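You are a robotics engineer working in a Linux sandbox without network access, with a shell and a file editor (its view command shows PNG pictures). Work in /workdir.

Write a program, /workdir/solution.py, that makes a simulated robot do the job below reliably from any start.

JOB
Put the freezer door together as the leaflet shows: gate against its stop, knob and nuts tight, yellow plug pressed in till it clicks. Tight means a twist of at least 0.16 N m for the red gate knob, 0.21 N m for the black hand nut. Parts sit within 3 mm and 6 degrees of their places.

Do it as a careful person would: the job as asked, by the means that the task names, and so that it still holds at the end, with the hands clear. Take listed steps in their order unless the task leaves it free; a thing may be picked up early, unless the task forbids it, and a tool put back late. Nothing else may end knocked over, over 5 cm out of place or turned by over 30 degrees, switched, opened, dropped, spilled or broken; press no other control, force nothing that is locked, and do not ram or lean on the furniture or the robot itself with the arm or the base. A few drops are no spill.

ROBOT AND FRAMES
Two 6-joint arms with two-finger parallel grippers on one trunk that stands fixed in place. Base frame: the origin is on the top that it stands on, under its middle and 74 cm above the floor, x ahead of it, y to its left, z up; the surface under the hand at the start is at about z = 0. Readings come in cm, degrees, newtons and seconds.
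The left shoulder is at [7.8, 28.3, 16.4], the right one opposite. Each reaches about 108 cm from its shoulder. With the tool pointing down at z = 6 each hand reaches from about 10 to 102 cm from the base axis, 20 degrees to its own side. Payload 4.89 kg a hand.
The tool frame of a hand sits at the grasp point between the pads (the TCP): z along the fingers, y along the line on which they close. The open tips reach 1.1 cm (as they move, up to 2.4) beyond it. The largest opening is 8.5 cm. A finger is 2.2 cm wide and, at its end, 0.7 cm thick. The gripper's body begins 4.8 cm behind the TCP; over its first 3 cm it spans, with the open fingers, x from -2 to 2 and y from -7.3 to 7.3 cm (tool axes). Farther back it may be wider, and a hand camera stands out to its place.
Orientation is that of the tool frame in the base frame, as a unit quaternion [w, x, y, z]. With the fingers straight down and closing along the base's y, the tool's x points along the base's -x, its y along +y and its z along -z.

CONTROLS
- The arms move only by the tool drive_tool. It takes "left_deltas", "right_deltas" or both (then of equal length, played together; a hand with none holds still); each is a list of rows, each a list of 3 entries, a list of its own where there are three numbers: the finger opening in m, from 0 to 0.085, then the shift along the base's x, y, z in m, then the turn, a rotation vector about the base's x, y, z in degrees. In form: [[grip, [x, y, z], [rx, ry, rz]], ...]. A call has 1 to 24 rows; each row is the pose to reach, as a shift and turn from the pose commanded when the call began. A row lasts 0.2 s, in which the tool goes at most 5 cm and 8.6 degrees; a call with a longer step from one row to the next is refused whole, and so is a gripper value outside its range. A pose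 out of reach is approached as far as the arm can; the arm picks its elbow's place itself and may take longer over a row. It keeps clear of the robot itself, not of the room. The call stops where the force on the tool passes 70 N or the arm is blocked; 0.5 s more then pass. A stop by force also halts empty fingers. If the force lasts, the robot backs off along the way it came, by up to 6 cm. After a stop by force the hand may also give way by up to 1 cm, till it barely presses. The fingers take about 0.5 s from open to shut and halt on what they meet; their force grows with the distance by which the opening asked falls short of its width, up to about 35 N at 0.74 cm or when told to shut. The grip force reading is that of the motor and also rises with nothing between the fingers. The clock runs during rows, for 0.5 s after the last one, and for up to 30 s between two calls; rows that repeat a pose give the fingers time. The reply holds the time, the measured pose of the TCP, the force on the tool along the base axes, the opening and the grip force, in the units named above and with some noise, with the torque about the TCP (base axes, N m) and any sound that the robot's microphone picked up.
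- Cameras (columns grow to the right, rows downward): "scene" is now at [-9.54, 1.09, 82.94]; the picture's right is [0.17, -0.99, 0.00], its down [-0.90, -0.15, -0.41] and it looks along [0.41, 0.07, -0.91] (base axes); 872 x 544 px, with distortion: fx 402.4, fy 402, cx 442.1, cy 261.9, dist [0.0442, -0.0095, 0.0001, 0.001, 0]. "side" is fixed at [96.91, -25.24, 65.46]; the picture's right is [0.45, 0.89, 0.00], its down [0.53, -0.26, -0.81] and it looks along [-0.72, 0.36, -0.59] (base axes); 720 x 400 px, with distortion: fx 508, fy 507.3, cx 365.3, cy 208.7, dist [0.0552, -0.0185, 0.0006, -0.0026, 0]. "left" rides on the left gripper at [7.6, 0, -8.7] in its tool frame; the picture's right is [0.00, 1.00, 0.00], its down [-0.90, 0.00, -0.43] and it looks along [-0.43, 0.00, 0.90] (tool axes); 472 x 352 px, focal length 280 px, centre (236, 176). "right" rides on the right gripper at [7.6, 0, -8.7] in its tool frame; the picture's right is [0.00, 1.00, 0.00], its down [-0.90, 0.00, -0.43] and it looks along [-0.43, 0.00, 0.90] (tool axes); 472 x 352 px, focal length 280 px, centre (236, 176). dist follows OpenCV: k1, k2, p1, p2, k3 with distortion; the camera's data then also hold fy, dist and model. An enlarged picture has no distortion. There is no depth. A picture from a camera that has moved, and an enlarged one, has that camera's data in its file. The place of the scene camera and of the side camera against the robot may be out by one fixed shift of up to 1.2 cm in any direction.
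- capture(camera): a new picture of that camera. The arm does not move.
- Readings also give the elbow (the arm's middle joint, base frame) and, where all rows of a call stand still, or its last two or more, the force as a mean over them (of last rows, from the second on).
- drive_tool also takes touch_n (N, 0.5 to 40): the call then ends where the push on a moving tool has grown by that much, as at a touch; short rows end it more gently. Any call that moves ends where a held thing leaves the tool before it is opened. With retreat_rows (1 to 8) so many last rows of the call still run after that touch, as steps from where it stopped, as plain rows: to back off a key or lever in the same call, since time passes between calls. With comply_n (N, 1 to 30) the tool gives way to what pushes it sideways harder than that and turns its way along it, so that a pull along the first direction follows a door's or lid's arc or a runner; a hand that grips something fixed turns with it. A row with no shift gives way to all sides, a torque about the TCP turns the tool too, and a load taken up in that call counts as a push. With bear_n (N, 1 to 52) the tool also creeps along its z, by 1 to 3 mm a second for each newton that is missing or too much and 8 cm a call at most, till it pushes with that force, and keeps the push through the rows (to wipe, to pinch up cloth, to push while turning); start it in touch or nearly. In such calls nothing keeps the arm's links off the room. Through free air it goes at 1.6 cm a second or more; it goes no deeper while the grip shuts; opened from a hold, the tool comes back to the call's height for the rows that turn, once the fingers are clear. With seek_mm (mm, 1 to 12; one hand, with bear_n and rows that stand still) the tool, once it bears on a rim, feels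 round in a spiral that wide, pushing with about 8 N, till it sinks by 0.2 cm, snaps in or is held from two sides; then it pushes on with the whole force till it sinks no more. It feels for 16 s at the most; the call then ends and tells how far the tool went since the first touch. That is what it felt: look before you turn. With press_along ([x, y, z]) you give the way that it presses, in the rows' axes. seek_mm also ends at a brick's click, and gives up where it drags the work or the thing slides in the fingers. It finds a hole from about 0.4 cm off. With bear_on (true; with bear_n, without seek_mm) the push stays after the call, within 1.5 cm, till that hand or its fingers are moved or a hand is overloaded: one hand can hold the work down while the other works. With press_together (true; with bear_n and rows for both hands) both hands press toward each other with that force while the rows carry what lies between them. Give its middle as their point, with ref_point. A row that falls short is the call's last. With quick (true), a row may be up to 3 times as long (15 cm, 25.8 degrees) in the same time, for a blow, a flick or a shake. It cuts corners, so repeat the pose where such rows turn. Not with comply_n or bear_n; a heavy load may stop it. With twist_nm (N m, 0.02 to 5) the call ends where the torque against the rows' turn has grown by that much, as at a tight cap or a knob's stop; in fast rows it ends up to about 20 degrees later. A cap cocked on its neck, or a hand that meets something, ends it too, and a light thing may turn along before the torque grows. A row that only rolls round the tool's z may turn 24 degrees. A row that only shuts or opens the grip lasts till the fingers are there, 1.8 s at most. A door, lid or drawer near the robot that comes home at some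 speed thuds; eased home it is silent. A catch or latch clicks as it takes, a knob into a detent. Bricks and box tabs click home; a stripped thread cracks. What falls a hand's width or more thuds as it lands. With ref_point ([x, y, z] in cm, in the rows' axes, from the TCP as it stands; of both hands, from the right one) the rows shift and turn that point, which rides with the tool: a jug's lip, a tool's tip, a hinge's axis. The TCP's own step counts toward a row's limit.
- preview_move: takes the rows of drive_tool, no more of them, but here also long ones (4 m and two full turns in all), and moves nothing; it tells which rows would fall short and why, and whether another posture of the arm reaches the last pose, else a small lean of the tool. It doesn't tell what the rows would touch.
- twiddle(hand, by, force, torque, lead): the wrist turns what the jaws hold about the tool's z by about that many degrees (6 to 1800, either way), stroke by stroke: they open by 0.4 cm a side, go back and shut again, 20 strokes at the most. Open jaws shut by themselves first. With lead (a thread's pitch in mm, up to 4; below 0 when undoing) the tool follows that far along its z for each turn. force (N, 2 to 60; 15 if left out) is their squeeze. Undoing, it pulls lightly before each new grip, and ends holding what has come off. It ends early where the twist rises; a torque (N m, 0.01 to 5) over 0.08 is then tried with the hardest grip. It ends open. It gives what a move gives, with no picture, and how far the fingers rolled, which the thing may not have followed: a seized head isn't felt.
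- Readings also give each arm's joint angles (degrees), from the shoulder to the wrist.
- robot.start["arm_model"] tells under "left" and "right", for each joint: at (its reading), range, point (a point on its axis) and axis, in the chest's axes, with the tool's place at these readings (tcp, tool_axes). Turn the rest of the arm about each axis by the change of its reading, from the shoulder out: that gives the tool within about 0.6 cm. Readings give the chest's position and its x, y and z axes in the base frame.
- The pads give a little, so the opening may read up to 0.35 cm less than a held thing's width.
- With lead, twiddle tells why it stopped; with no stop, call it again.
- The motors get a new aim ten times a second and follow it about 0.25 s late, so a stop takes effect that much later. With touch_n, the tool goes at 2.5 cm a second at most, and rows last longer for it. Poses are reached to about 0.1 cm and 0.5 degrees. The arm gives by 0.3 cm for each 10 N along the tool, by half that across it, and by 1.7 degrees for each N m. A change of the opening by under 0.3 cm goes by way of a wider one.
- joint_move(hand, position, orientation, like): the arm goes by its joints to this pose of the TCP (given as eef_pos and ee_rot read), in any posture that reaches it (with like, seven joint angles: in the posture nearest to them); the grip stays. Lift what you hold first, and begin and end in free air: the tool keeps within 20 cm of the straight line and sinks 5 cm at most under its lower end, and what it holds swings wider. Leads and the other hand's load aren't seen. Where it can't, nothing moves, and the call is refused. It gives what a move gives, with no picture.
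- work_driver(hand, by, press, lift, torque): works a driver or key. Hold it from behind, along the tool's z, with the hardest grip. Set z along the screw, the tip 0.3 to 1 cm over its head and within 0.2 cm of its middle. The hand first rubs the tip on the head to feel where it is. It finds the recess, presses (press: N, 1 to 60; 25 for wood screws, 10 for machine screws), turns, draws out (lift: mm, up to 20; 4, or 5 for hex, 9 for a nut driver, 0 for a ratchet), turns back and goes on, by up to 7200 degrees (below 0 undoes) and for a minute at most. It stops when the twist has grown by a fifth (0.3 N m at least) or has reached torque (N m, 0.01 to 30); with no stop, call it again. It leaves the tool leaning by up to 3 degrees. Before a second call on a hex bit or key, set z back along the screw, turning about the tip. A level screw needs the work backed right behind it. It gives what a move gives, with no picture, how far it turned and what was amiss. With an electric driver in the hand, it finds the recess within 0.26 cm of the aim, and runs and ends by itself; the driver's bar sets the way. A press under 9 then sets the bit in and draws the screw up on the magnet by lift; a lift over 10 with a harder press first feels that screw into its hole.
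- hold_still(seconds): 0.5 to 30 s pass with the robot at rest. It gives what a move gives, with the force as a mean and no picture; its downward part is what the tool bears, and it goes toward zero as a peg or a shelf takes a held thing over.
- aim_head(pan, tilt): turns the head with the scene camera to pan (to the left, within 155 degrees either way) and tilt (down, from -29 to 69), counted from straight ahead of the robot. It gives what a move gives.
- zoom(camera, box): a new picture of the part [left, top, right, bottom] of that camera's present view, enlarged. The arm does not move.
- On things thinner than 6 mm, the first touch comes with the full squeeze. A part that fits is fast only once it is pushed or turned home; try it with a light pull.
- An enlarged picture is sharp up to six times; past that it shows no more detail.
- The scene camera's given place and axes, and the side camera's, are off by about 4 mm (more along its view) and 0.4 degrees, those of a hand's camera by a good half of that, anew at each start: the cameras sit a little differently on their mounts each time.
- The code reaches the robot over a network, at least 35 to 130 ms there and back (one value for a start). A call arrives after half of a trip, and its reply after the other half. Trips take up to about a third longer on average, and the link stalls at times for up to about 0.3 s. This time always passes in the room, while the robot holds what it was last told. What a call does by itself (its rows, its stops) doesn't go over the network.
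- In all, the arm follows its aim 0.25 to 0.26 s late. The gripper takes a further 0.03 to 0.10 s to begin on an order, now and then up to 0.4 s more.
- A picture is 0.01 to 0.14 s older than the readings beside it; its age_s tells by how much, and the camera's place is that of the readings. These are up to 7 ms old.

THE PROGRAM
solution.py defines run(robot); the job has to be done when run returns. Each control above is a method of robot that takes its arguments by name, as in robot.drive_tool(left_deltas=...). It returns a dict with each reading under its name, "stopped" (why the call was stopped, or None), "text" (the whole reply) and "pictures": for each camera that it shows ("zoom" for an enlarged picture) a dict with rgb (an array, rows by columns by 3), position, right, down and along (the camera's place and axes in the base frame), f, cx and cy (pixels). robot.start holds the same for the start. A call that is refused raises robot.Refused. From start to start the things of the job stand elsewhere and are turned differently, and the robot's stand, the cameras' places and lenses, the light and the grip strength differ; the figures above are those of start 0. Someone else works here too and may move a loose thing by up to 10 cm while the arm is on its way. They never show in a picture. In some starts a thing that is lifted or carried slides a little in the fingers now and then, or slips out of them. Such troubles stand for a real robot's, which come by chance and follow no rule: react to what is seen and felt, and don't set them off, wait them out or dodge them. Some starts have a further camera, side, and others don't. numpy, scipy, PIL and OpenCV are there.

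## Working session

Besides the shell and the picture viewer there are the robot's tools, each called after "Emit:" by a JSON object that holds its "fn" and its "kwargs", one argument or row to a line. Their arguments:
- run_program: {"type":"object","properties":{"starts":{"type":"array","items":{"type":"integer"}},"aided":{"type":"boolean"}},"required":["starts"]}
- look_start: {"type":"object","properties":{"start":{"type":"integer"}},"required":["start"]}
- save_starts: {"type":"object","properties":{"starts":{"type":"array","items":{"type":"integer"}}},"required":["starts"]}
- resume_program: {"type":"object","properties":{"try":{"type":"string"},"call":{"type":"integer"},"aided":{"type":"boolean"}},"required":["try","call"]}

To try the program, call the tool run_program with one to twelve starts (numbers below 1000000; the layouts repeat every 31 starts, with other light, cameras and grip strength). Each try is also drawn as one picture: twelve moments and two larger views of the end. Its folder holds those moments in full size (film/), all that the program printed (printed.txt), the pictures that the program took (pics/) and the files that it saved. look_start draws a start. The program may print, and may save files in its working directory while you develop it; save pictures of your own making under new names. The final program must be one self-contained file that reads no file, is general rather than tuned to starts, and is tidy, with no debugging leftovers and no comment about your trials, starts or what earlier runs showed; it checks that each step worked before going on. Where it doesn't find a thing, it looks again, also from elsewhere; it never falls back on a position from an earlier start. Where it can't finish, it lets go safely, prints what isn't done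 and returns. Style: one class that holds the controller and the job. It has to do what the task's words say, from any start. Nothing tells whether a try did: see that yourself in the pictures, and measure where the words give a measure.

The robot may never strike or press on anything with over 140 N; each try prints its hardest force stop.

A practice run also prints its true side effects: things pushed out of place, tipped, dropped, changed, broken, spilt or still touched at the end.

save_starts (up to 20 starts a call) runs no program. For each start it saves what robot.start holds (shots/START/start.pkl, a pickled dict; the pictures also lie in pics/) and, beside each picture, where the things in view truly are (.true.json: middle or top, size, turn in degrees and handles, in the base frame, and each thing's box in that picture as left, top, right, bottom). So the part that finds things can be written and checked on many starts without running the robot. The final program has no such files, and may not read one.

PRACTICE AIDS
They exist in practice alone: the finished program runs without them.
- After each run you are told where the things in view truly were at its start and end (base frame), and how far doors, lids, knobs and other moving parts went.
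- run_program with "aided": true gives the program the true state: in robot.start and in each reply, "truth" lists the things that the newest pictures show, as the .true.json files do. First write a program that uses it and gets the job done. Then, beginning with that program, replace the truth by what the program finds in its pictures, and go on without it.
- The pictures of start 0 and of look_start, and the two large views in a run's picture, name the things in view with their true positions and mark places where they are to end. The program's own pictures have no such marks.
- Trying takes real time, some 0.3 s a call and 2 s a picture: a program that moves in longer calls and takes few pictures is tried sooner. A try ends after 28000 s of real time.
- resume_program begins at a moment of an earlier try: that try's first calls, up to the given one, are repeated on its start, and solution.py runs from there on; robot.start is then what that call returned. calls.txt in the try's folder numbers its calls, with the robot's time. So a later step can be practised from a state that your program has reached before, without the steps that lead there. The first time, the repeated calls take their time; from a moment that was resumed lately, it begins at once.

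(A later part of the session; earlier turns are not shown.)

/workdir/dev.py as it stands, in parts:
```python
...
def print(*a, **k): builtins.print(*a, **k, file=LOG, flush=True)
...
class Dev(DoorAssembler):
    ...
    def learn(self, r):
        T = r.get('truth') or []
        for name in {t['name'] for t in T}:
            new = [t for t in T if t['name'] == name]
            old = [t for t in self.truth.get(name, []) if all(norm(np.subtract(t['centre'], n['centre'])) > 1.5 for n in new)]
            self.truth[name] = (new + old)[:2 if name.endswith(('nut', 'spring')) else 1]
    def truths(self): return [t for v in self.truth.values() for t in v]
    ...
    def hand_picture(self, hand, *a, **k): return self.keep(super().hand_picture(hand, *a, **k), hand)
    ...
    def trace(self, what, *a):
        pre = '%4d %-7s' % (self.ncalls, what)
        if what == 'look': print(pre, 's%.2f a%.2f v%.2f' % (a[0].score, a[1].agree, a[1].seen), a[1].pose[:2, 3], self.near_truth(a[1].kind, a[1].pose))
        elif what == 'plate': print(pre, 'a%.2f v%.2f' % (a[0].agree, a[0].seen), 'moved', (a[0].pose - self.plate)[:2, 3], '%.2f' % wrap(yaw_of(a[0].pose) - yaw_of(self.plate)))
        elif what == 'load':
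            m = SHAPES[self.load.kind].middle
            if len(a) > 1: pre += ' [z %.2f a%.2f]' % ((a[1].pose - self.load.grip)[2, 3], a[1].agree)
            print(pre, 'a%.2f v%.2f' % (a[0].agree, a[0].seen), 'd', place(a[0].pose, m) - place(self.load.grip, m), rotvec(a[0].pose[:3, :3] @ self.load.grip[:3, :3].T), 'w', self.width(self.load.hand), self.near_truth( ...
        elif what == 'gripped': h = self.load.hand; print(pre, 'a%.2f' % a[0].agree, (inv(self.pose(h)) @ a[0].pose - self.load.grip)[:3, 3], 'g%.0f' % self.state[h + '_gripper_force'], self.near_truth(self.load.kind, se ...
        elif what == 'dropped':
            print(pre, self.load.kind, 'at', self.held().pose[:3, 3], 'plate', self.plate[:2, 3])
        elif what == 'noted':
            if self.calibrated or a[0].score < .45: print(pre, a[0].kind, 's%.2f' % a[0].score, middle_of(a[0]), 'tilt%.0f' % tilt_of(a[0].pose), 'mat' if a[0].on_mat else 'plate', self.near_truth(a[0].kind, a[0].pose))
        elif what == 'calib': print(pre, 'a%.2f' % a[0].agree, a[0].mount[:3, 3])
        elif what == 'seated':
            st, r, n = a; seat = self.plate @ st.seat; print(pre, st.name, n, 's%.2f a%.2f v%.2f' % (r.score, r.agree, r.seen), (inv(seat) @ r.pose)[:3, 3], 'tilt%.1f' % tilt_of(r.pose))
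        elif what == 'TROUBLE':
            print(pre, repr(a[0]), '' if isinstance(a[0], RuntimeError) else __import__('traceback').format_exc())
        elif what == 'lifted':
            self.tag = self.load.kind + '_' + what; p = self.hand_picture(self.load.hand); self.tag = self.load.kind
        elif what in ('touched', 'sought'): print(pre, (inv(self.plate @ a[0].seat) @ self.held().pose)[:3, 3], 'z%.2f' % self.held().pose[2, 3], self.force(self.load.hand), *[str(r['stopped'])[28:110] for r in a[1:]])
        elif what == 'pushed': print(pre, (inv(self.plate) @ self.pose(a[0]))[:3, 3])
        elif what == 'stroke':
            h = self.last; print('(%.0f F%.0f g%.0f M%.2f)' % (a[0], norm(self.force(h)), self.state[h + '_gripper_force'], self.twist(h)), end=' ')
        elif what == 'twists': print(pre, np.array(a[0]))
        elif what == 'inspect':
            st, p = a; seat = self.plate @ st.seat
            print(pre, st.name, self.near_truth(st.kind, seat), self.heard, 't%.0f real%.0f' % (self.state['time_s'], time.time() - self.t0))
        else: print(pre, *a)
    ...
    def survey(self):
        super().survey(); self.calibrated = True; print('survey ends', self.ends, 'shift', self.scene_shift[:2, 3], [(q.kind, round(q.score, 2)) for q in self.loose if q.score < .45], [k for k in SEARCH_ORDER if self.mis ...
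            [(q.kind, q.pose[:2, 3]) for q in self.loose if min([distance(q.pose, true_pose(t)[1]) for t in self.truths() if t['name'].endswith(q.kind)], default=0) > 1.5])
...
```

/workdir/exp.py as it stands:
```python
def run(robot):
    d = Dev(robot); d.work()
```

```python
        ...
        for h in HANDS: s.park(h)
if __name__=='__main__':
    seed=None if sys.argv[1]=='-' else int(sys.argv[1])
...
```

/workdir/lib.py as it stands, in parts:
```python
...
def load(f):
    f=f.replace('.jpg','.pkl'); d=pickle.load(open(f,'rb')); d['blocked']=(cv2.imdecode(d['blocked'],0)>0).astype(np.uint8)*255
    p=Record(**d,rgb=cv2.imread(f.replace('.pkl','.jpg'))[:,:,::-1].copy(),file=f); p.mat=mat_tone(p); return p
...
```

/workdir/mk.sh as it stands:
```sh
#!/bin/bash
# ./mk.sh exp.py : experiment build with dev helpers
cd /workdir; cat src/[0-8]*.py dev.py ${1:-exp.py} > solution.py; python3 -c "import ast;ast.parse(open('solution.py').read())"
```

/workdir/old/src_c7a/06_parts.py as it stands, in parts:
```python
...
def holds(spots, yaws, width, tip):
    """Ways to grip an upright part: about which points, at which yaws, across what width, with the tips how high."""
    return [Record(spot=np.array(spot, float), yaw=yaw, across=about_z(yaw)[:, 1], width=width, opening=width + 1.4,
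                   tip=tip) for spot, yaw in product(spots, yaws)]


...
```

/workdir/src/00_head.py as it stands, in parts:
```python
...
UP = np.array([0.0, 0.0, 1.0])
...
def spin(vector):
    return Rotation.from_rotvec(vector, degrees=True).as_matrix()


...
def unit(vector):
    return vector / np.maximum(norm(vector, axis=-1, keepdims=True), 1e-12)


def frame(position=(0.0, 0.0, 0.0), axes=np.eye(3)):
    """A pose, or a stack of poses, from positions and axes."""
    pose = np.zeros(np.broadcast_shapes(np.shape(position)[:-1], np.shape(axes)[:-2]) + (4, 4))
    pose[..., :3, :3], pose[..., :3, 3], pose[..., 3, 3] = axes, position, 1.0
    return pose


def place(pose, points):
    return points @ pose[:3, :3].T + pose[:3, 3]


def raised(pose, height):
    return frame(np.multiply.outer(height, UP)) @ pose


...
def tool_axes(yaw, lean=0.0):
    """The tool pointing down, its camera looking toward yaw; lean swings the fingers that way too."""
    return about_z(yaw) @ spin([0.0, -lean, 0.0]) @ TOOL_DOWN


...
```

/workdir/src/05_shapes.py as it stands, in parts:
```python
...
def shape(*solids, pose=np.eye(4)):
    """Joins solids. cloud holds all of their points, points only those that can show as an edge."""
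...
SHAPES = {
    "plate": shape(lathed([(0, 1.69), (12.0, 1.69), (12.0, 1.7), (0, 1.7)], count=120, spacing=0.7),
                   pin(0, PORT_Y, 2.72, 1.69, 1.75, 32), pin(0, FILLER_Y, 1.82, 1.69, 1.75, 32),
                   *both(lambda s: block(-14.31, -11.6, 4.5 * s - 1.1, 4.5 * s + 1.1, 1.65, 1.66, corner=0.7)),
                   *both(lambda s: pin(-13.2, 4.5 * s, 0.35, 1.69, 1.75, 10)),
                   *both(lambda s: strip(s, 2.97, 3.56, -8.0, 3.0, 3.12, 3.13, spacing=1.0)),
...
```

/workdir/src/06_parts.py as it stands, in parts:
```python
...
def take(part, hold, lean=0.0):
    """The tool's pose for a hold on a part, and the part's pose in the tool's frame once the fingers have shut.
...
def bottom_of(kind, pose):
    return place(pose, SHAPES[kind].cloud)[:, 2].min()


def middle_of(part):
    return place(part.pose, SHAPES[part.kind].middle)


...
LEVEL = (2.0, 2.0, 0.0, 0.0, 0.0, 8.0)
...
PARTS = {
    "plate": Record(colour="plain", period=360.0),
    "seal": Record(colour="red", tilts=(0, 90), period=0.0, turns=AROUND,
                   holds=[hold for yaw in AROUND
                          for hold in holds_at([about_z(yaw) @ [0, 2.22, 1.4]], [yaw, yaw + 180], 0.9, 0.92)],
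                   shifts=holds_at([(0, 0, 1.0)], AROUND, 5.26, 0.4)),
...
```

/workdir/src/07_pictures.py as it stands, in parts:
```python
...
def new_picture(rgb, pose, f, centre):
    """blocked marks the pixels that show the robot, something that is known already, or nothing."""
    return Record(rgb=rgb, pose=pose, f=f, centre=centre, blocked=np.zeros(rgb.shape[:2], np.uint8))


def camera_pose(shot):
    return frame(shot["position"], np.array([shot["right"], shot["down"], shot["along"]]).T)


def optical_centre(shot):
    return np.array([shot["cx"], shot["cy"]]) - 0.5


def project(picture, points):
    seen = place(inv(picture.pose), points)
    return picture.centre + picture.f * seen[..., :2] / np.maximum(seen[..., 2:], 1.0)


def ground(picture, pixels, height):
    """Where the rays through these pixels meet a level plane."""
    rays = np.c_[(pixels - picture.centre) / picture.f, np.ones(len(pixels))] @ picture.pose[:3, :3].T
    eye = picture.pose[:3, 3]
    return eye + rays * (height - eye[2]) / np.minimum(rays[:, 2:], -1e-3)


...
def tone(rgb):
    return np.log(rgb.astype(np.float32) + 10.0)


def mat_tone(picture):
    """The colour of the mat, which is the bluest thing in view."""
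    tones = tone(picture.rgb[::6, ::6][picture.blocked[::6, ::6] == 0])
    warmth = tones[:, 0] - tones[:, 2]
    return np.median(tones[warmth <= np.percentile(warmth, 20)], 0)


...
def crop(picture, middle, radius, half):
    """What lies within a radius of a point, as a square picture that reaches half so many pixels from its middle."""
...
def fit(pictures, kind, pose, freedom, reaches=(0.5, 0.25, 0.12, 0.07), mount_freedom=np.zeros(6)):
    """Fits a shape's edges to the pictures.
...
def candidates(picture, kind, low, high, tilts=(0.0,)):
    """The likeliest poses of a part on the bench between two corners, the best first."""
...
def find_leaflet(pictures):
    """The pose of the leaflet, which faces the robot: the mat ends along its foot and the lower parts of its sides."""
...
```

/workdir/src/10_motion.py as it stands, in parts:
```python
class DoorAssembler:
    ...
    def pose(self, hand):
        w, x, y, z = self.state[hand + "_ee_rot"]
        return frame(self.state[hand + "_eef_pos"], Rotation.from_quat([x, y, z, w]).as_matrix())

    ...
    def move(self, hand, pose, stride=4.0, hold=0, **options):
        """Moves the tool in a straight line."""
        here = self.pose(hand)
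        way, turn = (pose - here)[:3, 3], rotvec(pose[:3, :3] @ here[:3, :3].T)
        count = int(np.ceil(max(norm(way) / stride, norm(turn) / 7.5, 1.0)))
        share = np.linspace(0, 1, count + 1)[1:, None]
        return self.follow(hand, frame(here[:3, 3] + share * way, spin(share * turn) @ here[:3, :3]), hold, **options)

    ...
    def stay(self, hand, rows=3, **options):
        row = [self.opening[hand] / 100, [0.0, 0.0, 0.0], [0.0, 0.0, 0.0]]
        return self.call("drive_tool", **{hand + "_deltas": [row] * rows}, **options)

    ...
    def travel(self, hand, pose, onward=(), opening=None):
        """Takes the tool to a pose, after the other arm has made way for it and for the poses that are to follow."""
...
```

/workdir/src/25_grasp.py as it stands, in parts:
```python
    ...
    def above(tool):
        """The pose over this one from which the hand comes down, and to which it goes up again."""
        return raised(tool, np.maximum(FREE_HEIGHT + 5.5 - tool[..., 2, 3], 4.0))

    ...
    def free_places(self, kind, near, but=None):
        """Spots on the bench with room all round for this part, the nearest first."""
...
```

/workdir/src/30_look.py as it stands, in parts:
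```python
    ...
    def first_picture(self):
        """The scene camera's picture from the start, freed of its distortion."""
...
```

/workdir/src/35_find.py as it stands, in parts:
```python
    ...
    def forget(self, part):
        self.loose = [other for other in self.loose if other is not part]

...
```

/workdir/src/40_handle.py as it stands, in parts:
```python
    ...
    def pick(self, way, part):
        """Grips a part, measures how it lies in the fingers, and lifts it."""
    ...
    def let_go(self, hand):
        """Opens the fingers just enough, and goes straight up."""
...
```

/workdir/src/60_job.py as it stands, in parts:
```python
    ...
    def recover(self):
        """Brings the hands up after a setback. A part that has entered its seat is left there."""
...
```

View /workdir/pics/x.png

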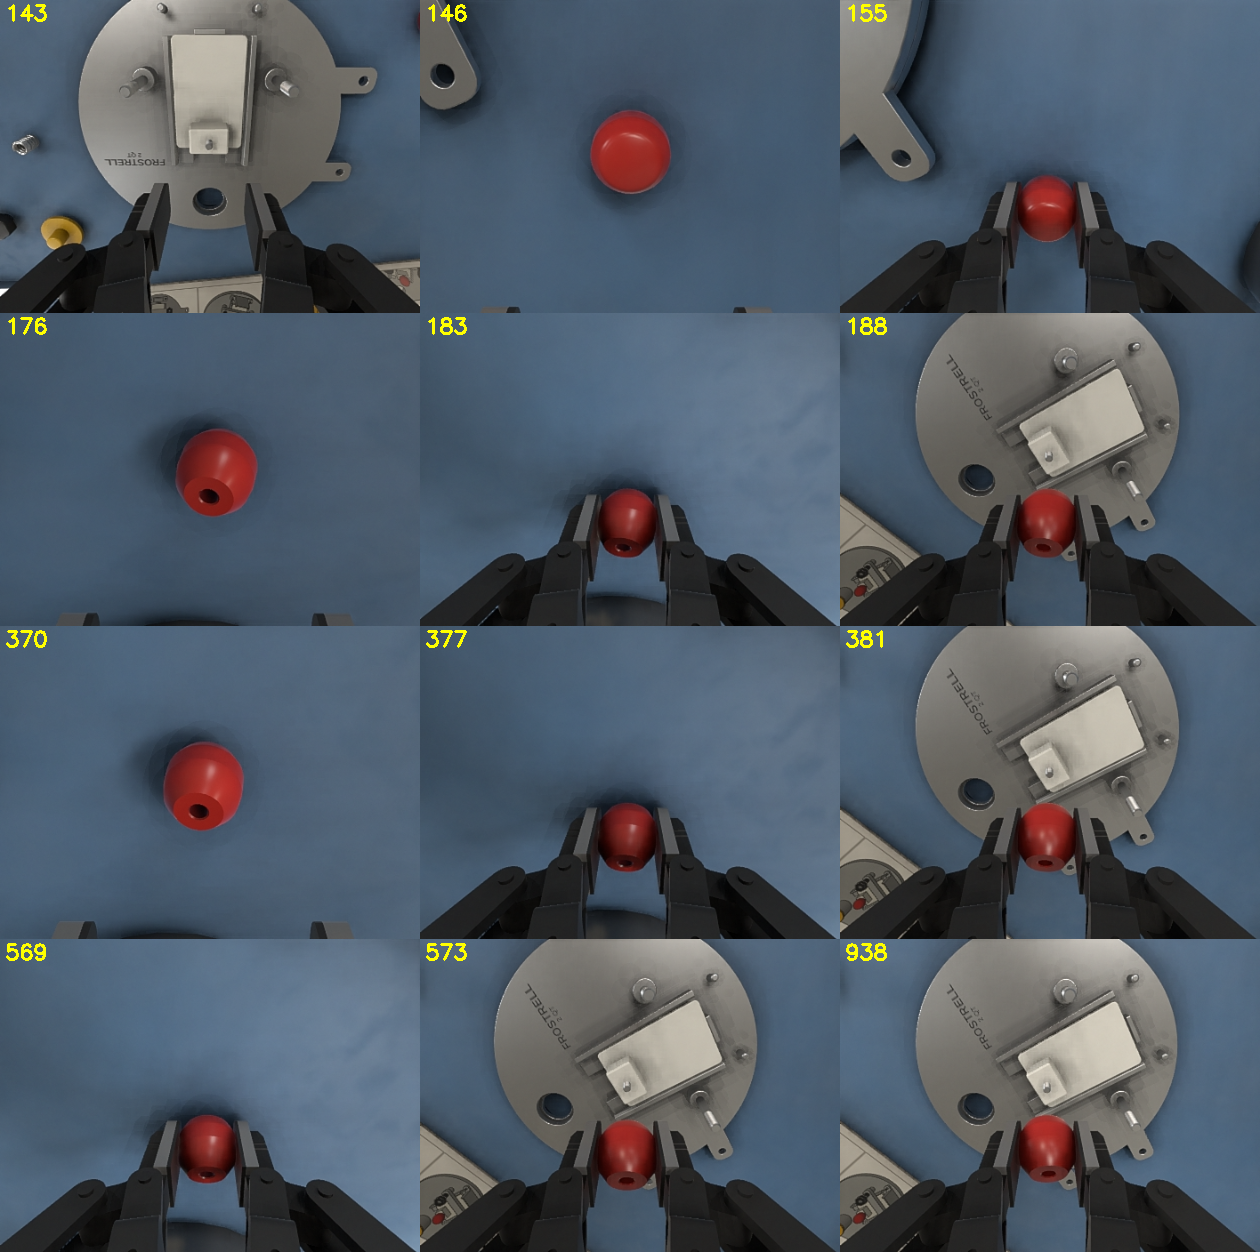

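```bash
cd /workdir && cat runs/037_start47/pics/176_zoom.json | head -c 700; echo; cat > t_hole.py <<'EOF'
from lib import *
def hole(picture, middle):
    view = crop(picture, middle, 2.0, 40)
    red = cv2.GaussianBlur(tone(view.rgb)[..., 0], (0, 0), 1.0)
    depth = cv2.morphologyEx(red, cv2.MORPH_BLACKHAT, cv2.getStructuringElement(cv2.MORPH_ELLIPSE, (21, 21)))
    pixels = np.indices(red.shape).reshape(2, -1).T[:, ::-1]
    rays = unit(np.c_[(pixels - view.centre) / view.f, np.ones(len(pixels))] @ view.pose[:3, :3].T)
    sight = middle - view.pose[:3, 3]
    aside = rays * (rays @ sight)[:, None] - sight
    d = depth.ravel() * (norm(aside, axis=1) < 1.25) * (view.blocked.ravel() == 0)
    k = d > 0.6 * d.max(); a = aside[k].mean(0) if k.any() else np.zeros(3)
    axis = -unit(a - unit(sight) * np.sqrt(1.45 ** 2 - a @ a))
    return d.max(), k.sum(), axis, view
def raw(f):
    j=json.load(open(f.replace('.png','.json'))); p=new_picture(cv2.imread(f)[:,:,::-1].copy(),camera_pose(j),j['f'],optical_centre(j)); p.mat=mat_tone(p); return p
if __name__=='__main__':
  for n in (146,176,370,561,747,926):
    p=raw('runs/037_start47/pics/%03d_zoom.png'%n); m=ground(p,np.array([p.rgb.shape[1::-1]])/2,1.45)[0]
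    o=[]
    for tilt in (0,65,90,116,165,180):
        g=candidates(p,'knob',m[:2]-9,m[:2]+9,(tilt,))[0]; o.append('%d: %.2f/%.2f'%(tilt,g.score/(.9 if tilt else 1),fit([p],'knob',g.pose,LEVEL,(.15,.07)).agree))
        if not tilt: h=hole(p,middle_of(g))
    print(n,*o,'%.2f'%h[0],h[1],h[2],'tilt%.0f'%np.degrees(np.arccos(h[2][2])))
  D=[]
  for f in sorted(glob.glob('runs/03[0145]_*/p*_knob.pkl')):
    if '_scene_' in f: continue
    p=load(f); T=[t for t in p.truth if t['name'].endswith('knob')]
    if not T: continue
    c=np.array(T[0]['centre']); u=project(p,c)
    if (u<20).any() or (u>np.array(p.rgb.shape[1::-1])-20).any() or norm(c-p.pose[:3,3])>35: continue
    h=hole(p,c); D.append((round(float(h[0]),2),int(h[1]),T[0]['tilt'],f[5:]))
  D.sort(reverse=True); print(len(D)); print(*D[:14],sep='\n')
EOF
./py t_hole.py
```

```text
{"position": [24.97, 30.15, 23.82], "right": [-0.5043, -0.8635, -0.0006], "down": [-0.7803, 0.4555, 0.4285], "along": [-0.3698, 0.2166, -0.9035], "f": 717.9, "cx": 238.9, "cy": 259.4, "age_s": 0.044}
146 0: 0.84/1.00 65: 0.64/0.65 90: 0.57/0.60 116: 0.56/0.52 165: 0.49/0.44 180: 0.53/0.53 0.03 6 [ 0.07  0.69 -0.72] tilt136
176 0: 0.75/0.66 65: 0.67/0.56 90: 0.67/0.69 116: 0.59/0.57 165: 0.64/0.55 180: 0.51/0.45 1.75 56 [ 0.17 -0.24 -0.96] tilt163
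370 0: 0.71/0.75 65: 0.72/0.65 90: 0.65/0.64 116: 0.58/0.55 165: 0.64/0.55 180: 0.49/0.48 1.69 56 [ 0.3  -0.24 -0.92] tilt157
561 0: 0.69/0.73 65: 0.78/0.56 90: 0.60/0.46 116: 0.51/0.60 165: 0.64/0.53 180: 0.44/0.53 1.73 57 [ 0.38 -0.15 -0.91] tilt156
747 0: 0.72/0.75 65: 0.77/0.58 90: 0.60/0.47 116: 0.50/0.53 165: 0.63/0.55 180: 0.50/0.50 1.74 55 [ 0.36 -0.15 -0.92] tilt157
926 0: 0.73/0.75 65: 0.71/0.54 90: 0.54/0.57 116: 0.55/0.58 165: 0.60/0.54 180: 0.51/0.52 1.75 63 [ 0.39 -0.09 -0.92] tilt157
107
(1.31, 41, 0, '035_start8/p042_left_knob.pkl')
(1.21, 59, 0, '031_start2/p024_right_knob.pkl')
(1.21, 44, 1, '031_start7/p024_left_knob.pkl')
(1.16, 60, 1, '035_start5/p020_left_knob.pkl')
(1.13, 28, 0, '034_start8/p041_left_knob.pkl')
(1.12, 78, 0, '031_start12/p021_left_knob.pkl')
(1.1, 64, 0, '035_start9/p021_left_knob.pkl')
(1.09, 66, 0, '031_start20/p022_left_knob.pkl')
(1.09, 52, 0, '031_start18/p030_left_knob.pkl')
(1.07, 57, 0, '035_start9/p022_left_knob.pkl')
(1.06, 89, 0, '035_start1/p020_left_knob.pkl')
(1.06, 82, 0, '031_start12/p020_left_knob.pkl')
(1.06, 79, 1, '034_start1/p020_left_knob.pkl')
(1.05, 51, 0, '034_start6/p036_left_knob.pkl')
```

```bash
cd /workdir && cat >> t_hole.py <<'EOF'
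  print([d[0] for d in D])
  ims=[]
  for d in D[:40:4]:
    p=load('runs/'+d[3]); c=np.array([t for t in p.truth if t['name'].endswith('knob')][0]['centre']); v=hole(p,c)[3]; a=v.rgb[:,:,::-1].copy(); a[v.blocked>0]//=2; ims.append(cv2.resize(a,(200,200)))
  cv2.imwrite('pics/x.png',np.vstack([np.hstack(ims[:5]),np.hstack(ims[5:])]))
EOF
./py t_hole.py | tail -1
```

```text
[1.31, 1.21, 1.21, 1.16, 1.13, 1.12, 1.1, 1.09, 1.09, 1.07, 1.06, 1.06, 1.06, 1.05, 1.04, 1.03, 1.01, 1.0, 0.99, 0.95, 0.95, 0.94, 0.92, 0.87, 0.86, 0.85, 0.81, 0.8, 0.77, 0.77, 0.75, 0.75, 0.68, 0.66, 0.64, 0.63, 0.59, 0.58, 0.55, 0.49, 0.49, 0.48, 0.47, 0.47, 0.46, 0.46, 0.45, 0.45, 0.43, 0.42, 0.37, 0.37, 0.36, 0.32, 0.31, 0.31, 0.31, 0.3, 0.26, 0.25, 0.24, 0.24, 0.21, 0.2, 0.2, 0.19, 0.17, 0.17, 0.17, 0.15, 0.15, 0.15, 0.14, 0.14, 0.13, 0.12, 0.1, 0.09, 0.09, 0.08, 0.07, 0.05, 0.05, 0.05, 0.04, 0.04, 0.04, 0.04, 0.04, 0.04, 0.03, 0.03, 0.03, 0.03, 0.03, 0.03, 0.03, 0.03, 0.03, 0.03, 0.02, 0.02, 0.02, 0.02, 0.02, 0.02, 0.02]
```

View /workdir/pics/x.png

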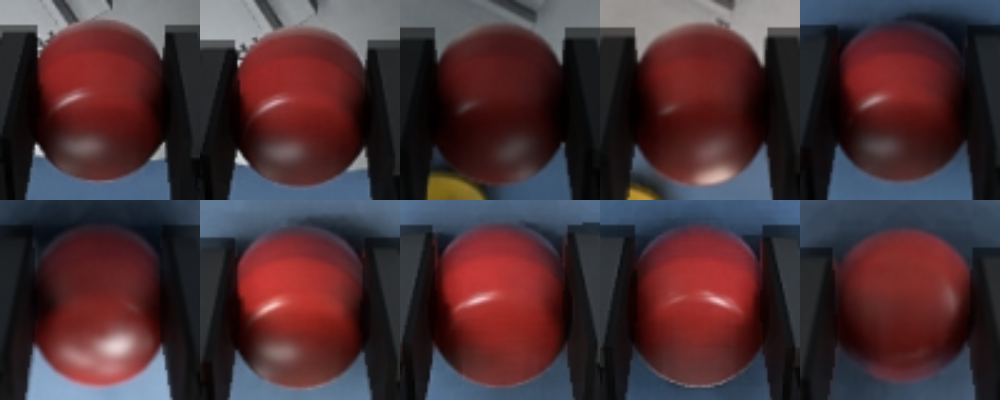

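```bash
cd /workdir && cat > exp_knob.py <<'EOF'
def run(robot):
    j = Dev(robot); j.first = j.first_picture(); j.leaflet = find_leaflet([j.first]); j.survey(); j.upset = True
    part = next(p for p in j.loose if p.kind == 'knob'); hold = PARTS['knob'].holds[0]; mid = SHAPES['knob'].middle
    spot = j.free_places('knob', np.array([42., 12, 0]), part)[0]; print('spot', spot); j.forget(part); h = 'left'
    def truth():
        j.learn(robot.capture(camera=h)); return [t for t in j.truths() if t['name'].endswith('knob')][0]
    j.travel(h, frame(part.pose[:3, 3] + 15 * UP, tool_axes(0.)), opening=5.)
    tilt = 0.
    for goal in (65, 90, 116, 160, 180, 270):
        t = truth(); d = goal - tilt
        part = Record(kind='knob', on_mat=True, pose=frame(t['centre'], spin([0, -tilt, 0])) @ frame(-mid))
        way = take(part, hold, -min(d / 2 + 5, 50)); way.hand = h
        j.travel(h, j.above(way.tool), [way.tool], hold.opening)
        try: j.pick(way, part)
        except RuntimeError as e: print('fail', e); j.recover(); continue
        P = frame(axes=tool_axes(0., way.lean + d)) @ way.grip; P = frame(spot - np.r_[place(P, mid)[:2], bottom_of('knob', P)]) @ P
        tool = P @ inv(way.grip); j.travel(h, j.above(tool), [tool]); j.move(h, raised(tool, 2.)); j.move(h, raised(tool, -1.), stride=.2, touch_n=3.); j.stay(h); j.let_go(h)
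        robot.hold_still(seconds=2); t = truth(); print('goal', goal, 'axis', P[:3, 2], t)
        tilt = t['tilt'] if goal <= 180 else 360 - t['tilt']
        for yaw in (-120, -60, 0, 45, 90, 150):
            try: j.travel(h, frame(np.array(t['centre']) * [1, 1, 0] + 15 * UP, tool_axes(yaw)), opening=4.3)
            except RuntimeError as e: print(e); continue
            j.tag = 'k%d_%d' % (goal, yaw); j.hand_picture(h, np.array(t['centre']), 5.8)
        j.tag = ''
EOF
./mk.sh exp_knob.py
```

```text
(no output)
```

Emit:
{"fn": "run_program", "kwargs": {
  "starts": [16,4],
  "aided": true
}}

```text
start 16: the program crashed; ended at 46 s after 39 calls; force stops 0; side effects: none; picture: runs/038_start16/film.png
truly, at the start (base frame, cm): round steel door plate middle [28.6, 11.3, 4.0], turned -97.0 degrees; red port seal middle [41.8, 34.1, 0.8], turned -121.0 degrees; white slide gate middle [20.3, 37.7, 1.8], turned -107.0 degrees; pressure bar middle [48.9, -19.8, 0.6], turned -97.0 degrees; gate spring middle [36.2, -26.3, 1.0], turned -137.0 degrees; gate spring middle [27.9, -8.2, 1.0], turned -71.0 degrees; steel chute middle [32.6, 49.7, 2.5], turned -156.0 degrees; steel filler neck middle [22.2, -29.0, 2.4], turned 26.0 degrees; black hand nut middle [25.4, -14.5, 0.9], turned 10.0 degrees; black hand nut middle [37.3, -15.7, 0.9], turned -92.0 degrees; red gate knob middle [21.4, 29.4, 1.5], turned -117.0 degrees; yellow filler plug middle [39.5, -9.0, 1.4], turned 137.0 degrees; glove carton middle [68.0, 56.0, 6.0], turned -95.0 degrees; door leaflet middle [59.9, 15.8, 13.3], turned -89.0 degrees
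truly, at the end (base frame, cm): round steel door plate middle [28.6, 11.3, 4.0], turned -97.0 degrees; red port seal middle [41.8, 34.1, 0.8], turned -121.0 degrees; white slide gate middle [20.3, 37.7, 1.8], turned -107.0 degrees; pressure bar middle [48.9, -19.8, 0.6], turned -97.0 degrees; gate spring middle [36.2, -26.3, 1.0], turned -137.0 degrees; gate spring middle [27.9, -8.2, 1.0], turned -71.0 degrees; steel chute middle [32.6, 49.7, 2.5], turned -156.0 degrees; steel filler neck middle [22.2, -29.0, 2.4], turned 26.0 degrees; black hand nut middle [25.4, -14.5, 0.9], turned 10.0 degrees; black hand nut middle [37.3, -15.7, 0.9], turned -92.0 degrees; red gate knob middle [21.4, 29.4, 1.5], turned -117.0 degrees; yellow filler plug middle [39.5, -9.0, 1.4], turned 137.0 degrees; door leaflet middle [59.9, 15.8, 13.3], turned -89.0 degrees
Traceback (most recent call last):
  File "solution.py", line 2037, in run
    j.travel(h, frame(part.pose[:3, 3] + 15 * UP, tool_axes(0.)), opening=5.)
    ~~~~~~~~^^^^^^^^^^^^^^^^^^^^^^^^^^^^^^^^^^^^^^^^^^^^^^^^^^^^^^^^^^^^^^^^^
  File "solution.py", line 1061, in travel
    self.balk(hand, pose, f"the {hand} arm has no room there")
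    ~~~~~~~~~^^^^^^^^^^^^^^^^^^^^^^^^^^^^^^^^^^^^^^^^^^^^^^^^^
  File "solution.py", line 2017, in balk
    print('   BALK', reason, pose[:3, 3], 'at', self.pose(hand)[:3, 3], self.force(hand), re.sub(r'(left_|right_|chest|head pan|time_s).*\n?', '', self.state['text'])[:200]); super().balk(hand, pose, reason)
                                                                                                                                                                               ~~~~~~~~~~~~^^^^^^^^^^^^^^^^^^^^
  File "solution.py", line 1005, in balk
    raise RuntimeError(reason)
RuntimeError: the left arm has no room there

start 4: the program crashed; ended at 61 s after 44 calls; force stops 0; side effects: none; picture: runs/038_start4/film.png
truly, at the start (base frame, cm): round steel door plate middle [24.4, 2.1, 4.0], turned 179.0 degrees; red port seal middle [43.5, 18.6, 0.8], turned -100.0 degrees; white slide gate middle [21.2, 40.8, 1.8], turned 63.0 degrees; pressure bar middle [24.4, -33.2, 0.6], turned 6.0 degrees; gate spring middle [11.4, -13.0, 1.0], turned -143.0 degrees; gate spring middle [44.7, 0.1, 1.0], turned 42.0 degrees; steel chute middle [42.3, 36.7, 2.5], turned -149.0 degrees; steel filler neck middle [45.2, -20.3, 2.4], turned -42.0 degrees; black hand nut middle [14.8, -24.9, 0.9], turned -172.0 degrees; black hand nut middle [23.2, -23.4, 0.9], turned -96.0 degrees; red gate knob middle [20.0, 21.4, 1.5], turned -123.0 degrees; yellow filler plug middle [28.4, -16.0, 1.4], turned 68.0 degrees; door leaflet middle [62.3, 4.7, 13.3], turned -95.0 degrees
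truly, at the end (base frame, cm): round steel door plate middle [24.4, 2.1, 4.0], turned 179.0 degrees; red port seal middle [43.5, 18.6, 0.8], turned -100.0 degrees; white slide gate middle [21.2, 40.8, 1.8], turned 63.0 degrees; pressure bar middle [24.4, -33.2, 0.6], turned 6.0 degrees; gate spring middle [11.4, -13.0, 1.0], turned -143.0 degrees; gate spring middle [44.7, 0.1, 1.0], turned 42.0 degrees; steel chute middle [42.3, 36.7, 2.5], turned -149.0 degrees; steel filler neck middle [45.2, -20.3, 2.4], turned -42.0 degrees; black hand nut middle [14.8, -24.9, 0.9], turned -172.0 degrees; black hand nut middle [23.2, -23.4, 0.9], turned -96.0 degrees; red gate knob middle [20.0, 21.4, 1.5], turned -123.0 degrees; yellow filler plug middle [28.4, -16.0, 1.4], turned 68.0 degrees; door leaflet middle [62.3, 4.7, 13.3], turned -95.0 degrees
Traceback (most recent call last):
  File "solution.py", line 2044, in run
    try: j.pick(way, part)
         ~~~~~~^^^^^^^^^^^
  File "solution.py", line 2024, in pick
    print('%4d PICK' % self.ncalls, part.kind, way.hand, 'lean%.0f' % way.lean, 'w%.1f' % way.hold.width, 'tilt%.0f' % tilt_of(part.pose), '' if way.direct else 'shift'); return super().pick(way, part)
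                                                                                                                                                 ^^^^^^^^^^
AttributeError: 'types.SimpleNamespace' object has no attribute 'direct'
```

```bash
cd /workdir; grep -hE "goal|fail|NOHOLD|spot|drop" runs/038_*/log.txt | cut -c1-220; python3 - <<'EOF'
import glob,cv2,numpy as np
F=sorted(glob.glob('runs/038_start16/p*_k[0-9]*.jpg')); ims=[]
for f in F:
    a=cv2.imread(f); h,w=a.shape[:2]; a=a[h//2-75:h//2+75,w//2-75:w//2+75]; a=cv2.resize(a,(170,170)); cv2.putText(a,f.split('_k')[1][:-4],(3,14),0,.5,(0,255,255),1); ims.append(a)
ims+=[ims[0]*0]*(-len(ims)%6)
cv2.imwrite('pics/x.png',np.vstack([np.hstack(ims[i:i+6]) for i in range(0,len(ims),6)]))
EOF
```

```text
spot [42. -3.  0.]
spot [42. 12.  0.]Traceback (most recent call last):
  File "<stdin>", line 5, in <module>
IndexError: list index out of range
```

View /workdir/pics/x.png

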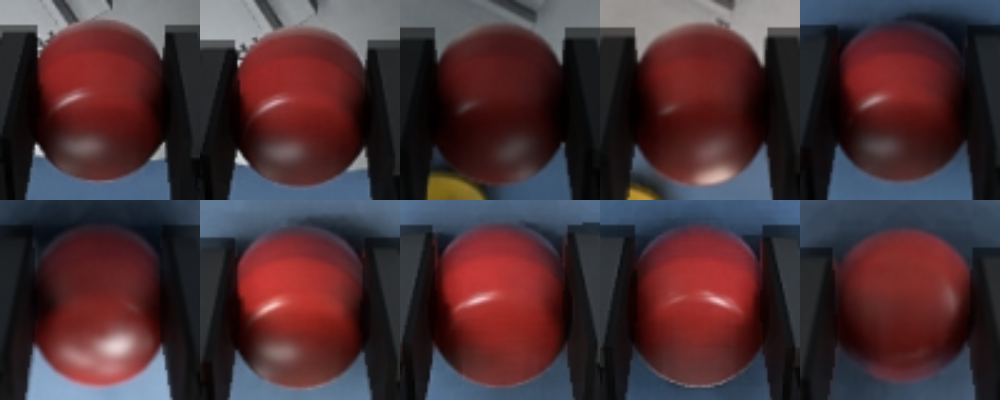

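```bash
cd /workdir && ls && wc -l src/* && cat mk.sh final.sh && cat exp_knob.py && cat t_hole.py
```

```text
base.py
body.pkl
cal1.npy
cal1.pkl
cal1.py
cal2.py
dev.py
e1.py
exp.py
exp_carry.py
exp_drop.py
exp_knob.py
exp_probe.py
exp_probe2.py
feas.py
final.sh
fit.py
g1.txt
g2.txt
g3.txt
g4.txt
geo1.py
geo2.py
ghost.py
kin.py
lib.py
lint.py
mk.sh
mont.py
old
pics
py
rep.sh
runs
scenes.pkl
sets.pkl
sets34.pkl
shots
show.sh
solution.py
src
start0
sub.py
t_absent.py
t_body.py
t_body2.py
t_c18.py
t_drop.py
t_hand.py
t_hole.py
t_leaf.py
t_load.py
t_p.py
t_plate.py
t_r2.py
t_scene.py
t_seat.py
t_sets.py
t_shapes.py
t_tilt.py
t_tip.py
t_wall.py
t_x.py
truth.py
vis.py
walls.pkl
   118 src/00_head.py
   100 src/04_arms.py
   124 src/05_shapes.py
   133 src/06_parts.py
   424 src/07_pictures.py
   166 src/10_motion.py
    94 src/20_plan.py
   103 src/25_grasp.py
   101 src/30_look.py
   156 src/35_find.py
   214 src/40_handle.py
    77 src/50_finish.py
   114 src/60_job.py
     4 src/90_run.py
  1928 total
#!/bin/bash
# ./mk.sh exp.py : experiment build with dev helpers
cd /workdir; cat src/[0-8]*.py dev.py ${1:-exp.py} > solution.py; python3 -c "import ast;ast.parse(open('solution.py').read())"
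#!/bin/bash
# builds the final solution.py: no dev helpers, no traces
cd /workdir; python3 - <<'PY'
import glob,re,ast
s=''.join(open(f).read() for f in sorted(glob.glob('src/*.py')))
s=s.replace('    def trace(self, *things):\n        pass\n\n','')
s=re.sub(r'^ *self\.trace\(.*\)\n','',s,flags=re.M)
assert 'trace' not in s; ast.parse(s); open('solution.py','w').write(s)
L=s.split('\n')
for i,l in enumerate(L):
    if len(l)>120: print('long',i+1)
    if re.match(r'(def|class|# -{20})',l) and not (L[i-1]==''==L[i-2] and L[i-3]) and not L[i-2].startswith('# ---'): print('blank',i+1,l[:50])
t=ast.parse(s)
for f in ast.walk(t):
    if isinstance(f,ast.FunctionDef):
        S={n.id for n in ast.walk(f) if isinstance(n,ast.Name) and isinstance(n.ctx,ast.Store)}|{a.arg for a in f.args.args}; U={n.id for n in ast.walk(f) if isinstance(n,ast.Name) and isinstance(n.ctx,ast.Load)}
        if S-U-{'_','self'}: print('unused local',f.name,S-U-{'_','self'})
        G={n.name for n in t.body if isinstance(n,ast.FunctionDef)}
        if S&G: print('shadow',f.name,S&G)
U={n.id for n in ast.walk(t) if isinstance(n,ast.Name) and isinstance(n.ctx,ast.Load)}|{n.attr for n in ast.walk(t) if isinstance(n,ast.Attribute) and isinstance(n.ctx,ast.Load)}
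print('unused',({n.name for n in ast.walk(t) if isinstance(n,ast.FunctionDef)}|{n.id for a in t.body if isinstance(a,ast.Assign) for n in ast.walk(a) if isinstance(n,ast.Name) and isinstance(n.ctx,ast.Store)}|{a.asname or a.name for a in ast.walk(t) if isinstance(a,ast.alias)}|{k.arg for c in ast.walk(t) if isinstance(c,ast.Call) and getattr(c.func,'id','')=='Record' for k in c.keywords})-U, len(L),'lines')
PY
def run(robot):
    j = Dev(robot); j.first = j.first_picture(); j.leaflet = find_leaflet([j.first]); j.survey(); j.upset = True
    part = next(p for p in j.loose if p.kind == 'knob'); hold = PARTS['knob'].holds[0]; mid = SHAPES['knob'].middle
    spot = j.free_places('knob', np.array([42., 12, 0]), part)[0]; print('spot', spot); j.forget(part); h = 'left'
    def truth():
        j.learn(robot.capture(camera=h)); return [t for t in j.truths() if t['name'].endswith('knob')][0]
    j.travel(h, frame(part.pose[:3, 3] + 15 * UP, tool_axes(0.)), opening=5.)
    tilt = 0.
    for goal in (65, 90, 116, 160, 180, 270):
        t = truth(); d = goal - tilt
        part = Record(kind='knob', on_mat=True, pose=frame(t['centre'], spin([0, -tilt, 0])) @ frame(-mid))
        way = take(part, hold, -min(d / 2 + 5, 50)); way.hand = h
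        j.travel(h, j.above(way.tool), [way.tool], hold.opening)
        try: j.pick(way, part)
        except RuntimeError as e: print('fail', e); j.recover(); continue
        P = frame(axes=tool_axes(0., way.lean + d)) @ way.grip; P = frame(spot - np.r_[place(P, mid)[:2], bottom_of('knob', P)]) @ P
        tool = P @ inv(way.grip); j.travel(h, j.above(tool), [tool]); j.move(h, raised(tool, 2.)); j.move(h, raised(tool, -1.), stride=.2, touch_n=3.); j.stay(h); j.let_go(h)
        robot.hold_still(seconds=2); t = truth(); print('goal', goal, 'axis', P[:3, 2], t)
        tilt = t['tilt'] if goal <= 180 else 360 - t['tilt']
        for yaw in (-120, -60, 0, 45, 90, 150):
            try: j.travel(h, frame(np.array(t['centre']) * [1, 1, 0] + 15 * UP, tool_axes(yaw)), opening=4.3)
            except RuntimeError as e: print(e); continue
            j.tag = 'k%d_%d' % (goal, yaw); j.hand_picture(h, np.array(t['centre']), 5.8)
        j.tag = ''
from lib import *
def hole(picture, middle):
    view = crop(picture, middle, 2.0, 40)
    red = cv2.GaussianBlur(tone(view.rgb)[..., 0], (0, 0), 1.0)
    depth = cv2.morphologyEx(red, cv2.MORPH_BLACKHAT, cv2.getStructuringElement(cv2.MORPH_ELLIPSE, (21, 21)))
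    pixels = np.indices(red.shape).reshape(2, -1).T[:, ::-1]
    rays = unit(np.c_[(pixels - view.centre) / view.f, np.ones(len(pixels))] @ view.pose[:3, :3].T)
    sight = middle - view.pose[:3, 3]
    aside = rays * (rays @ sight)[:, None] - sight
    d = depth.ravel() * (norm(aside, axis=1) < 1.25) * (view.blocked.ravel() == 0)
    k = d > 0.6 * d.max(); a = aside[k].mean(0) if k.any() else np.zeros(3)
    axis = -unit(a - unit(sight) * np.sqrt(1.45 ** 2 - a @ a))
    return d.max(), k.sum(), axis, view
def raw(f):
    j=json.load(open(f.replace('.png','.json'))); p=new_picture(cv2.imread(f)[:,:,::-1].copy(),camera_pose(j),j['f'],optical_centre(j)); p.mat=mat_tone(p); return p
if __name__=='__main__':
  for n in (146,176,370,561,747,926):
    p=raw('runs/037_start47/pics/%03d_zoom.png'%n); m=ground(p,np.array([p.rgb.shape[1::-1]])/2,1.45)[0]
    o=[]
    for tilt in (0,65,90,116,165,180):
        g=candidates(p,'knob',m[:2]-9,m[:2]+9,(tilt,))[0]; o.append('%d: %.2f/%.2f'%(tilt,g.score/(.9 if tilt else 1),fit([p],'knob',g.pose,LEVEL,(.15,.07)).agree))
        if not tilt: h=hole(p,middle_of(g))
    print(n,*o,'%.2f'%h[0],h[1],h[2],'tilt%.0f'%np.degrees(np.arccos(h[2][2])))
  D=[]
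  for f in sorted(glob.glob('runs/03[0145]_*/p*_knob.pkl')):
    if '_scene_' in f: continue
    p=load(f); T=[t for t in p.truth if t['name'].endswith('knob')]
    if not T: continue
    c=np.array(T[0]['centre']); u=project(p,c)
    if (u<20).any() or (u>np.array(p.rgb.shape[1::-1])-20).any() or norm(c-p.pose[:3,3])>35: continue
    h=hole(p,c); D.append((round(float(h[0]),2),int(h[1]),T[0]['tilt'],f[5:]))
  D.sort(reverse=True); print(len(D)); print(*D[:14],sep='\n')
  print([d[0] for d in D])
  ims=[]
  for d in D[:40:4]:
    p=load('runs/'+d[3]); c=np.array([t for t in p.truth if t['name'].endswith('knob')][0]['centre']); v=hole(p,c)[3]; a=v.rgb[:,:,::-1].copy(); a[v.blocked>0]//=2; ims.append(cv2.resize(a,(200,200)))
  cv2.imwrite('pics/x.png',np.vstack([np.hstack(ims[:5]),np.hstack(ims[5:])]))
```

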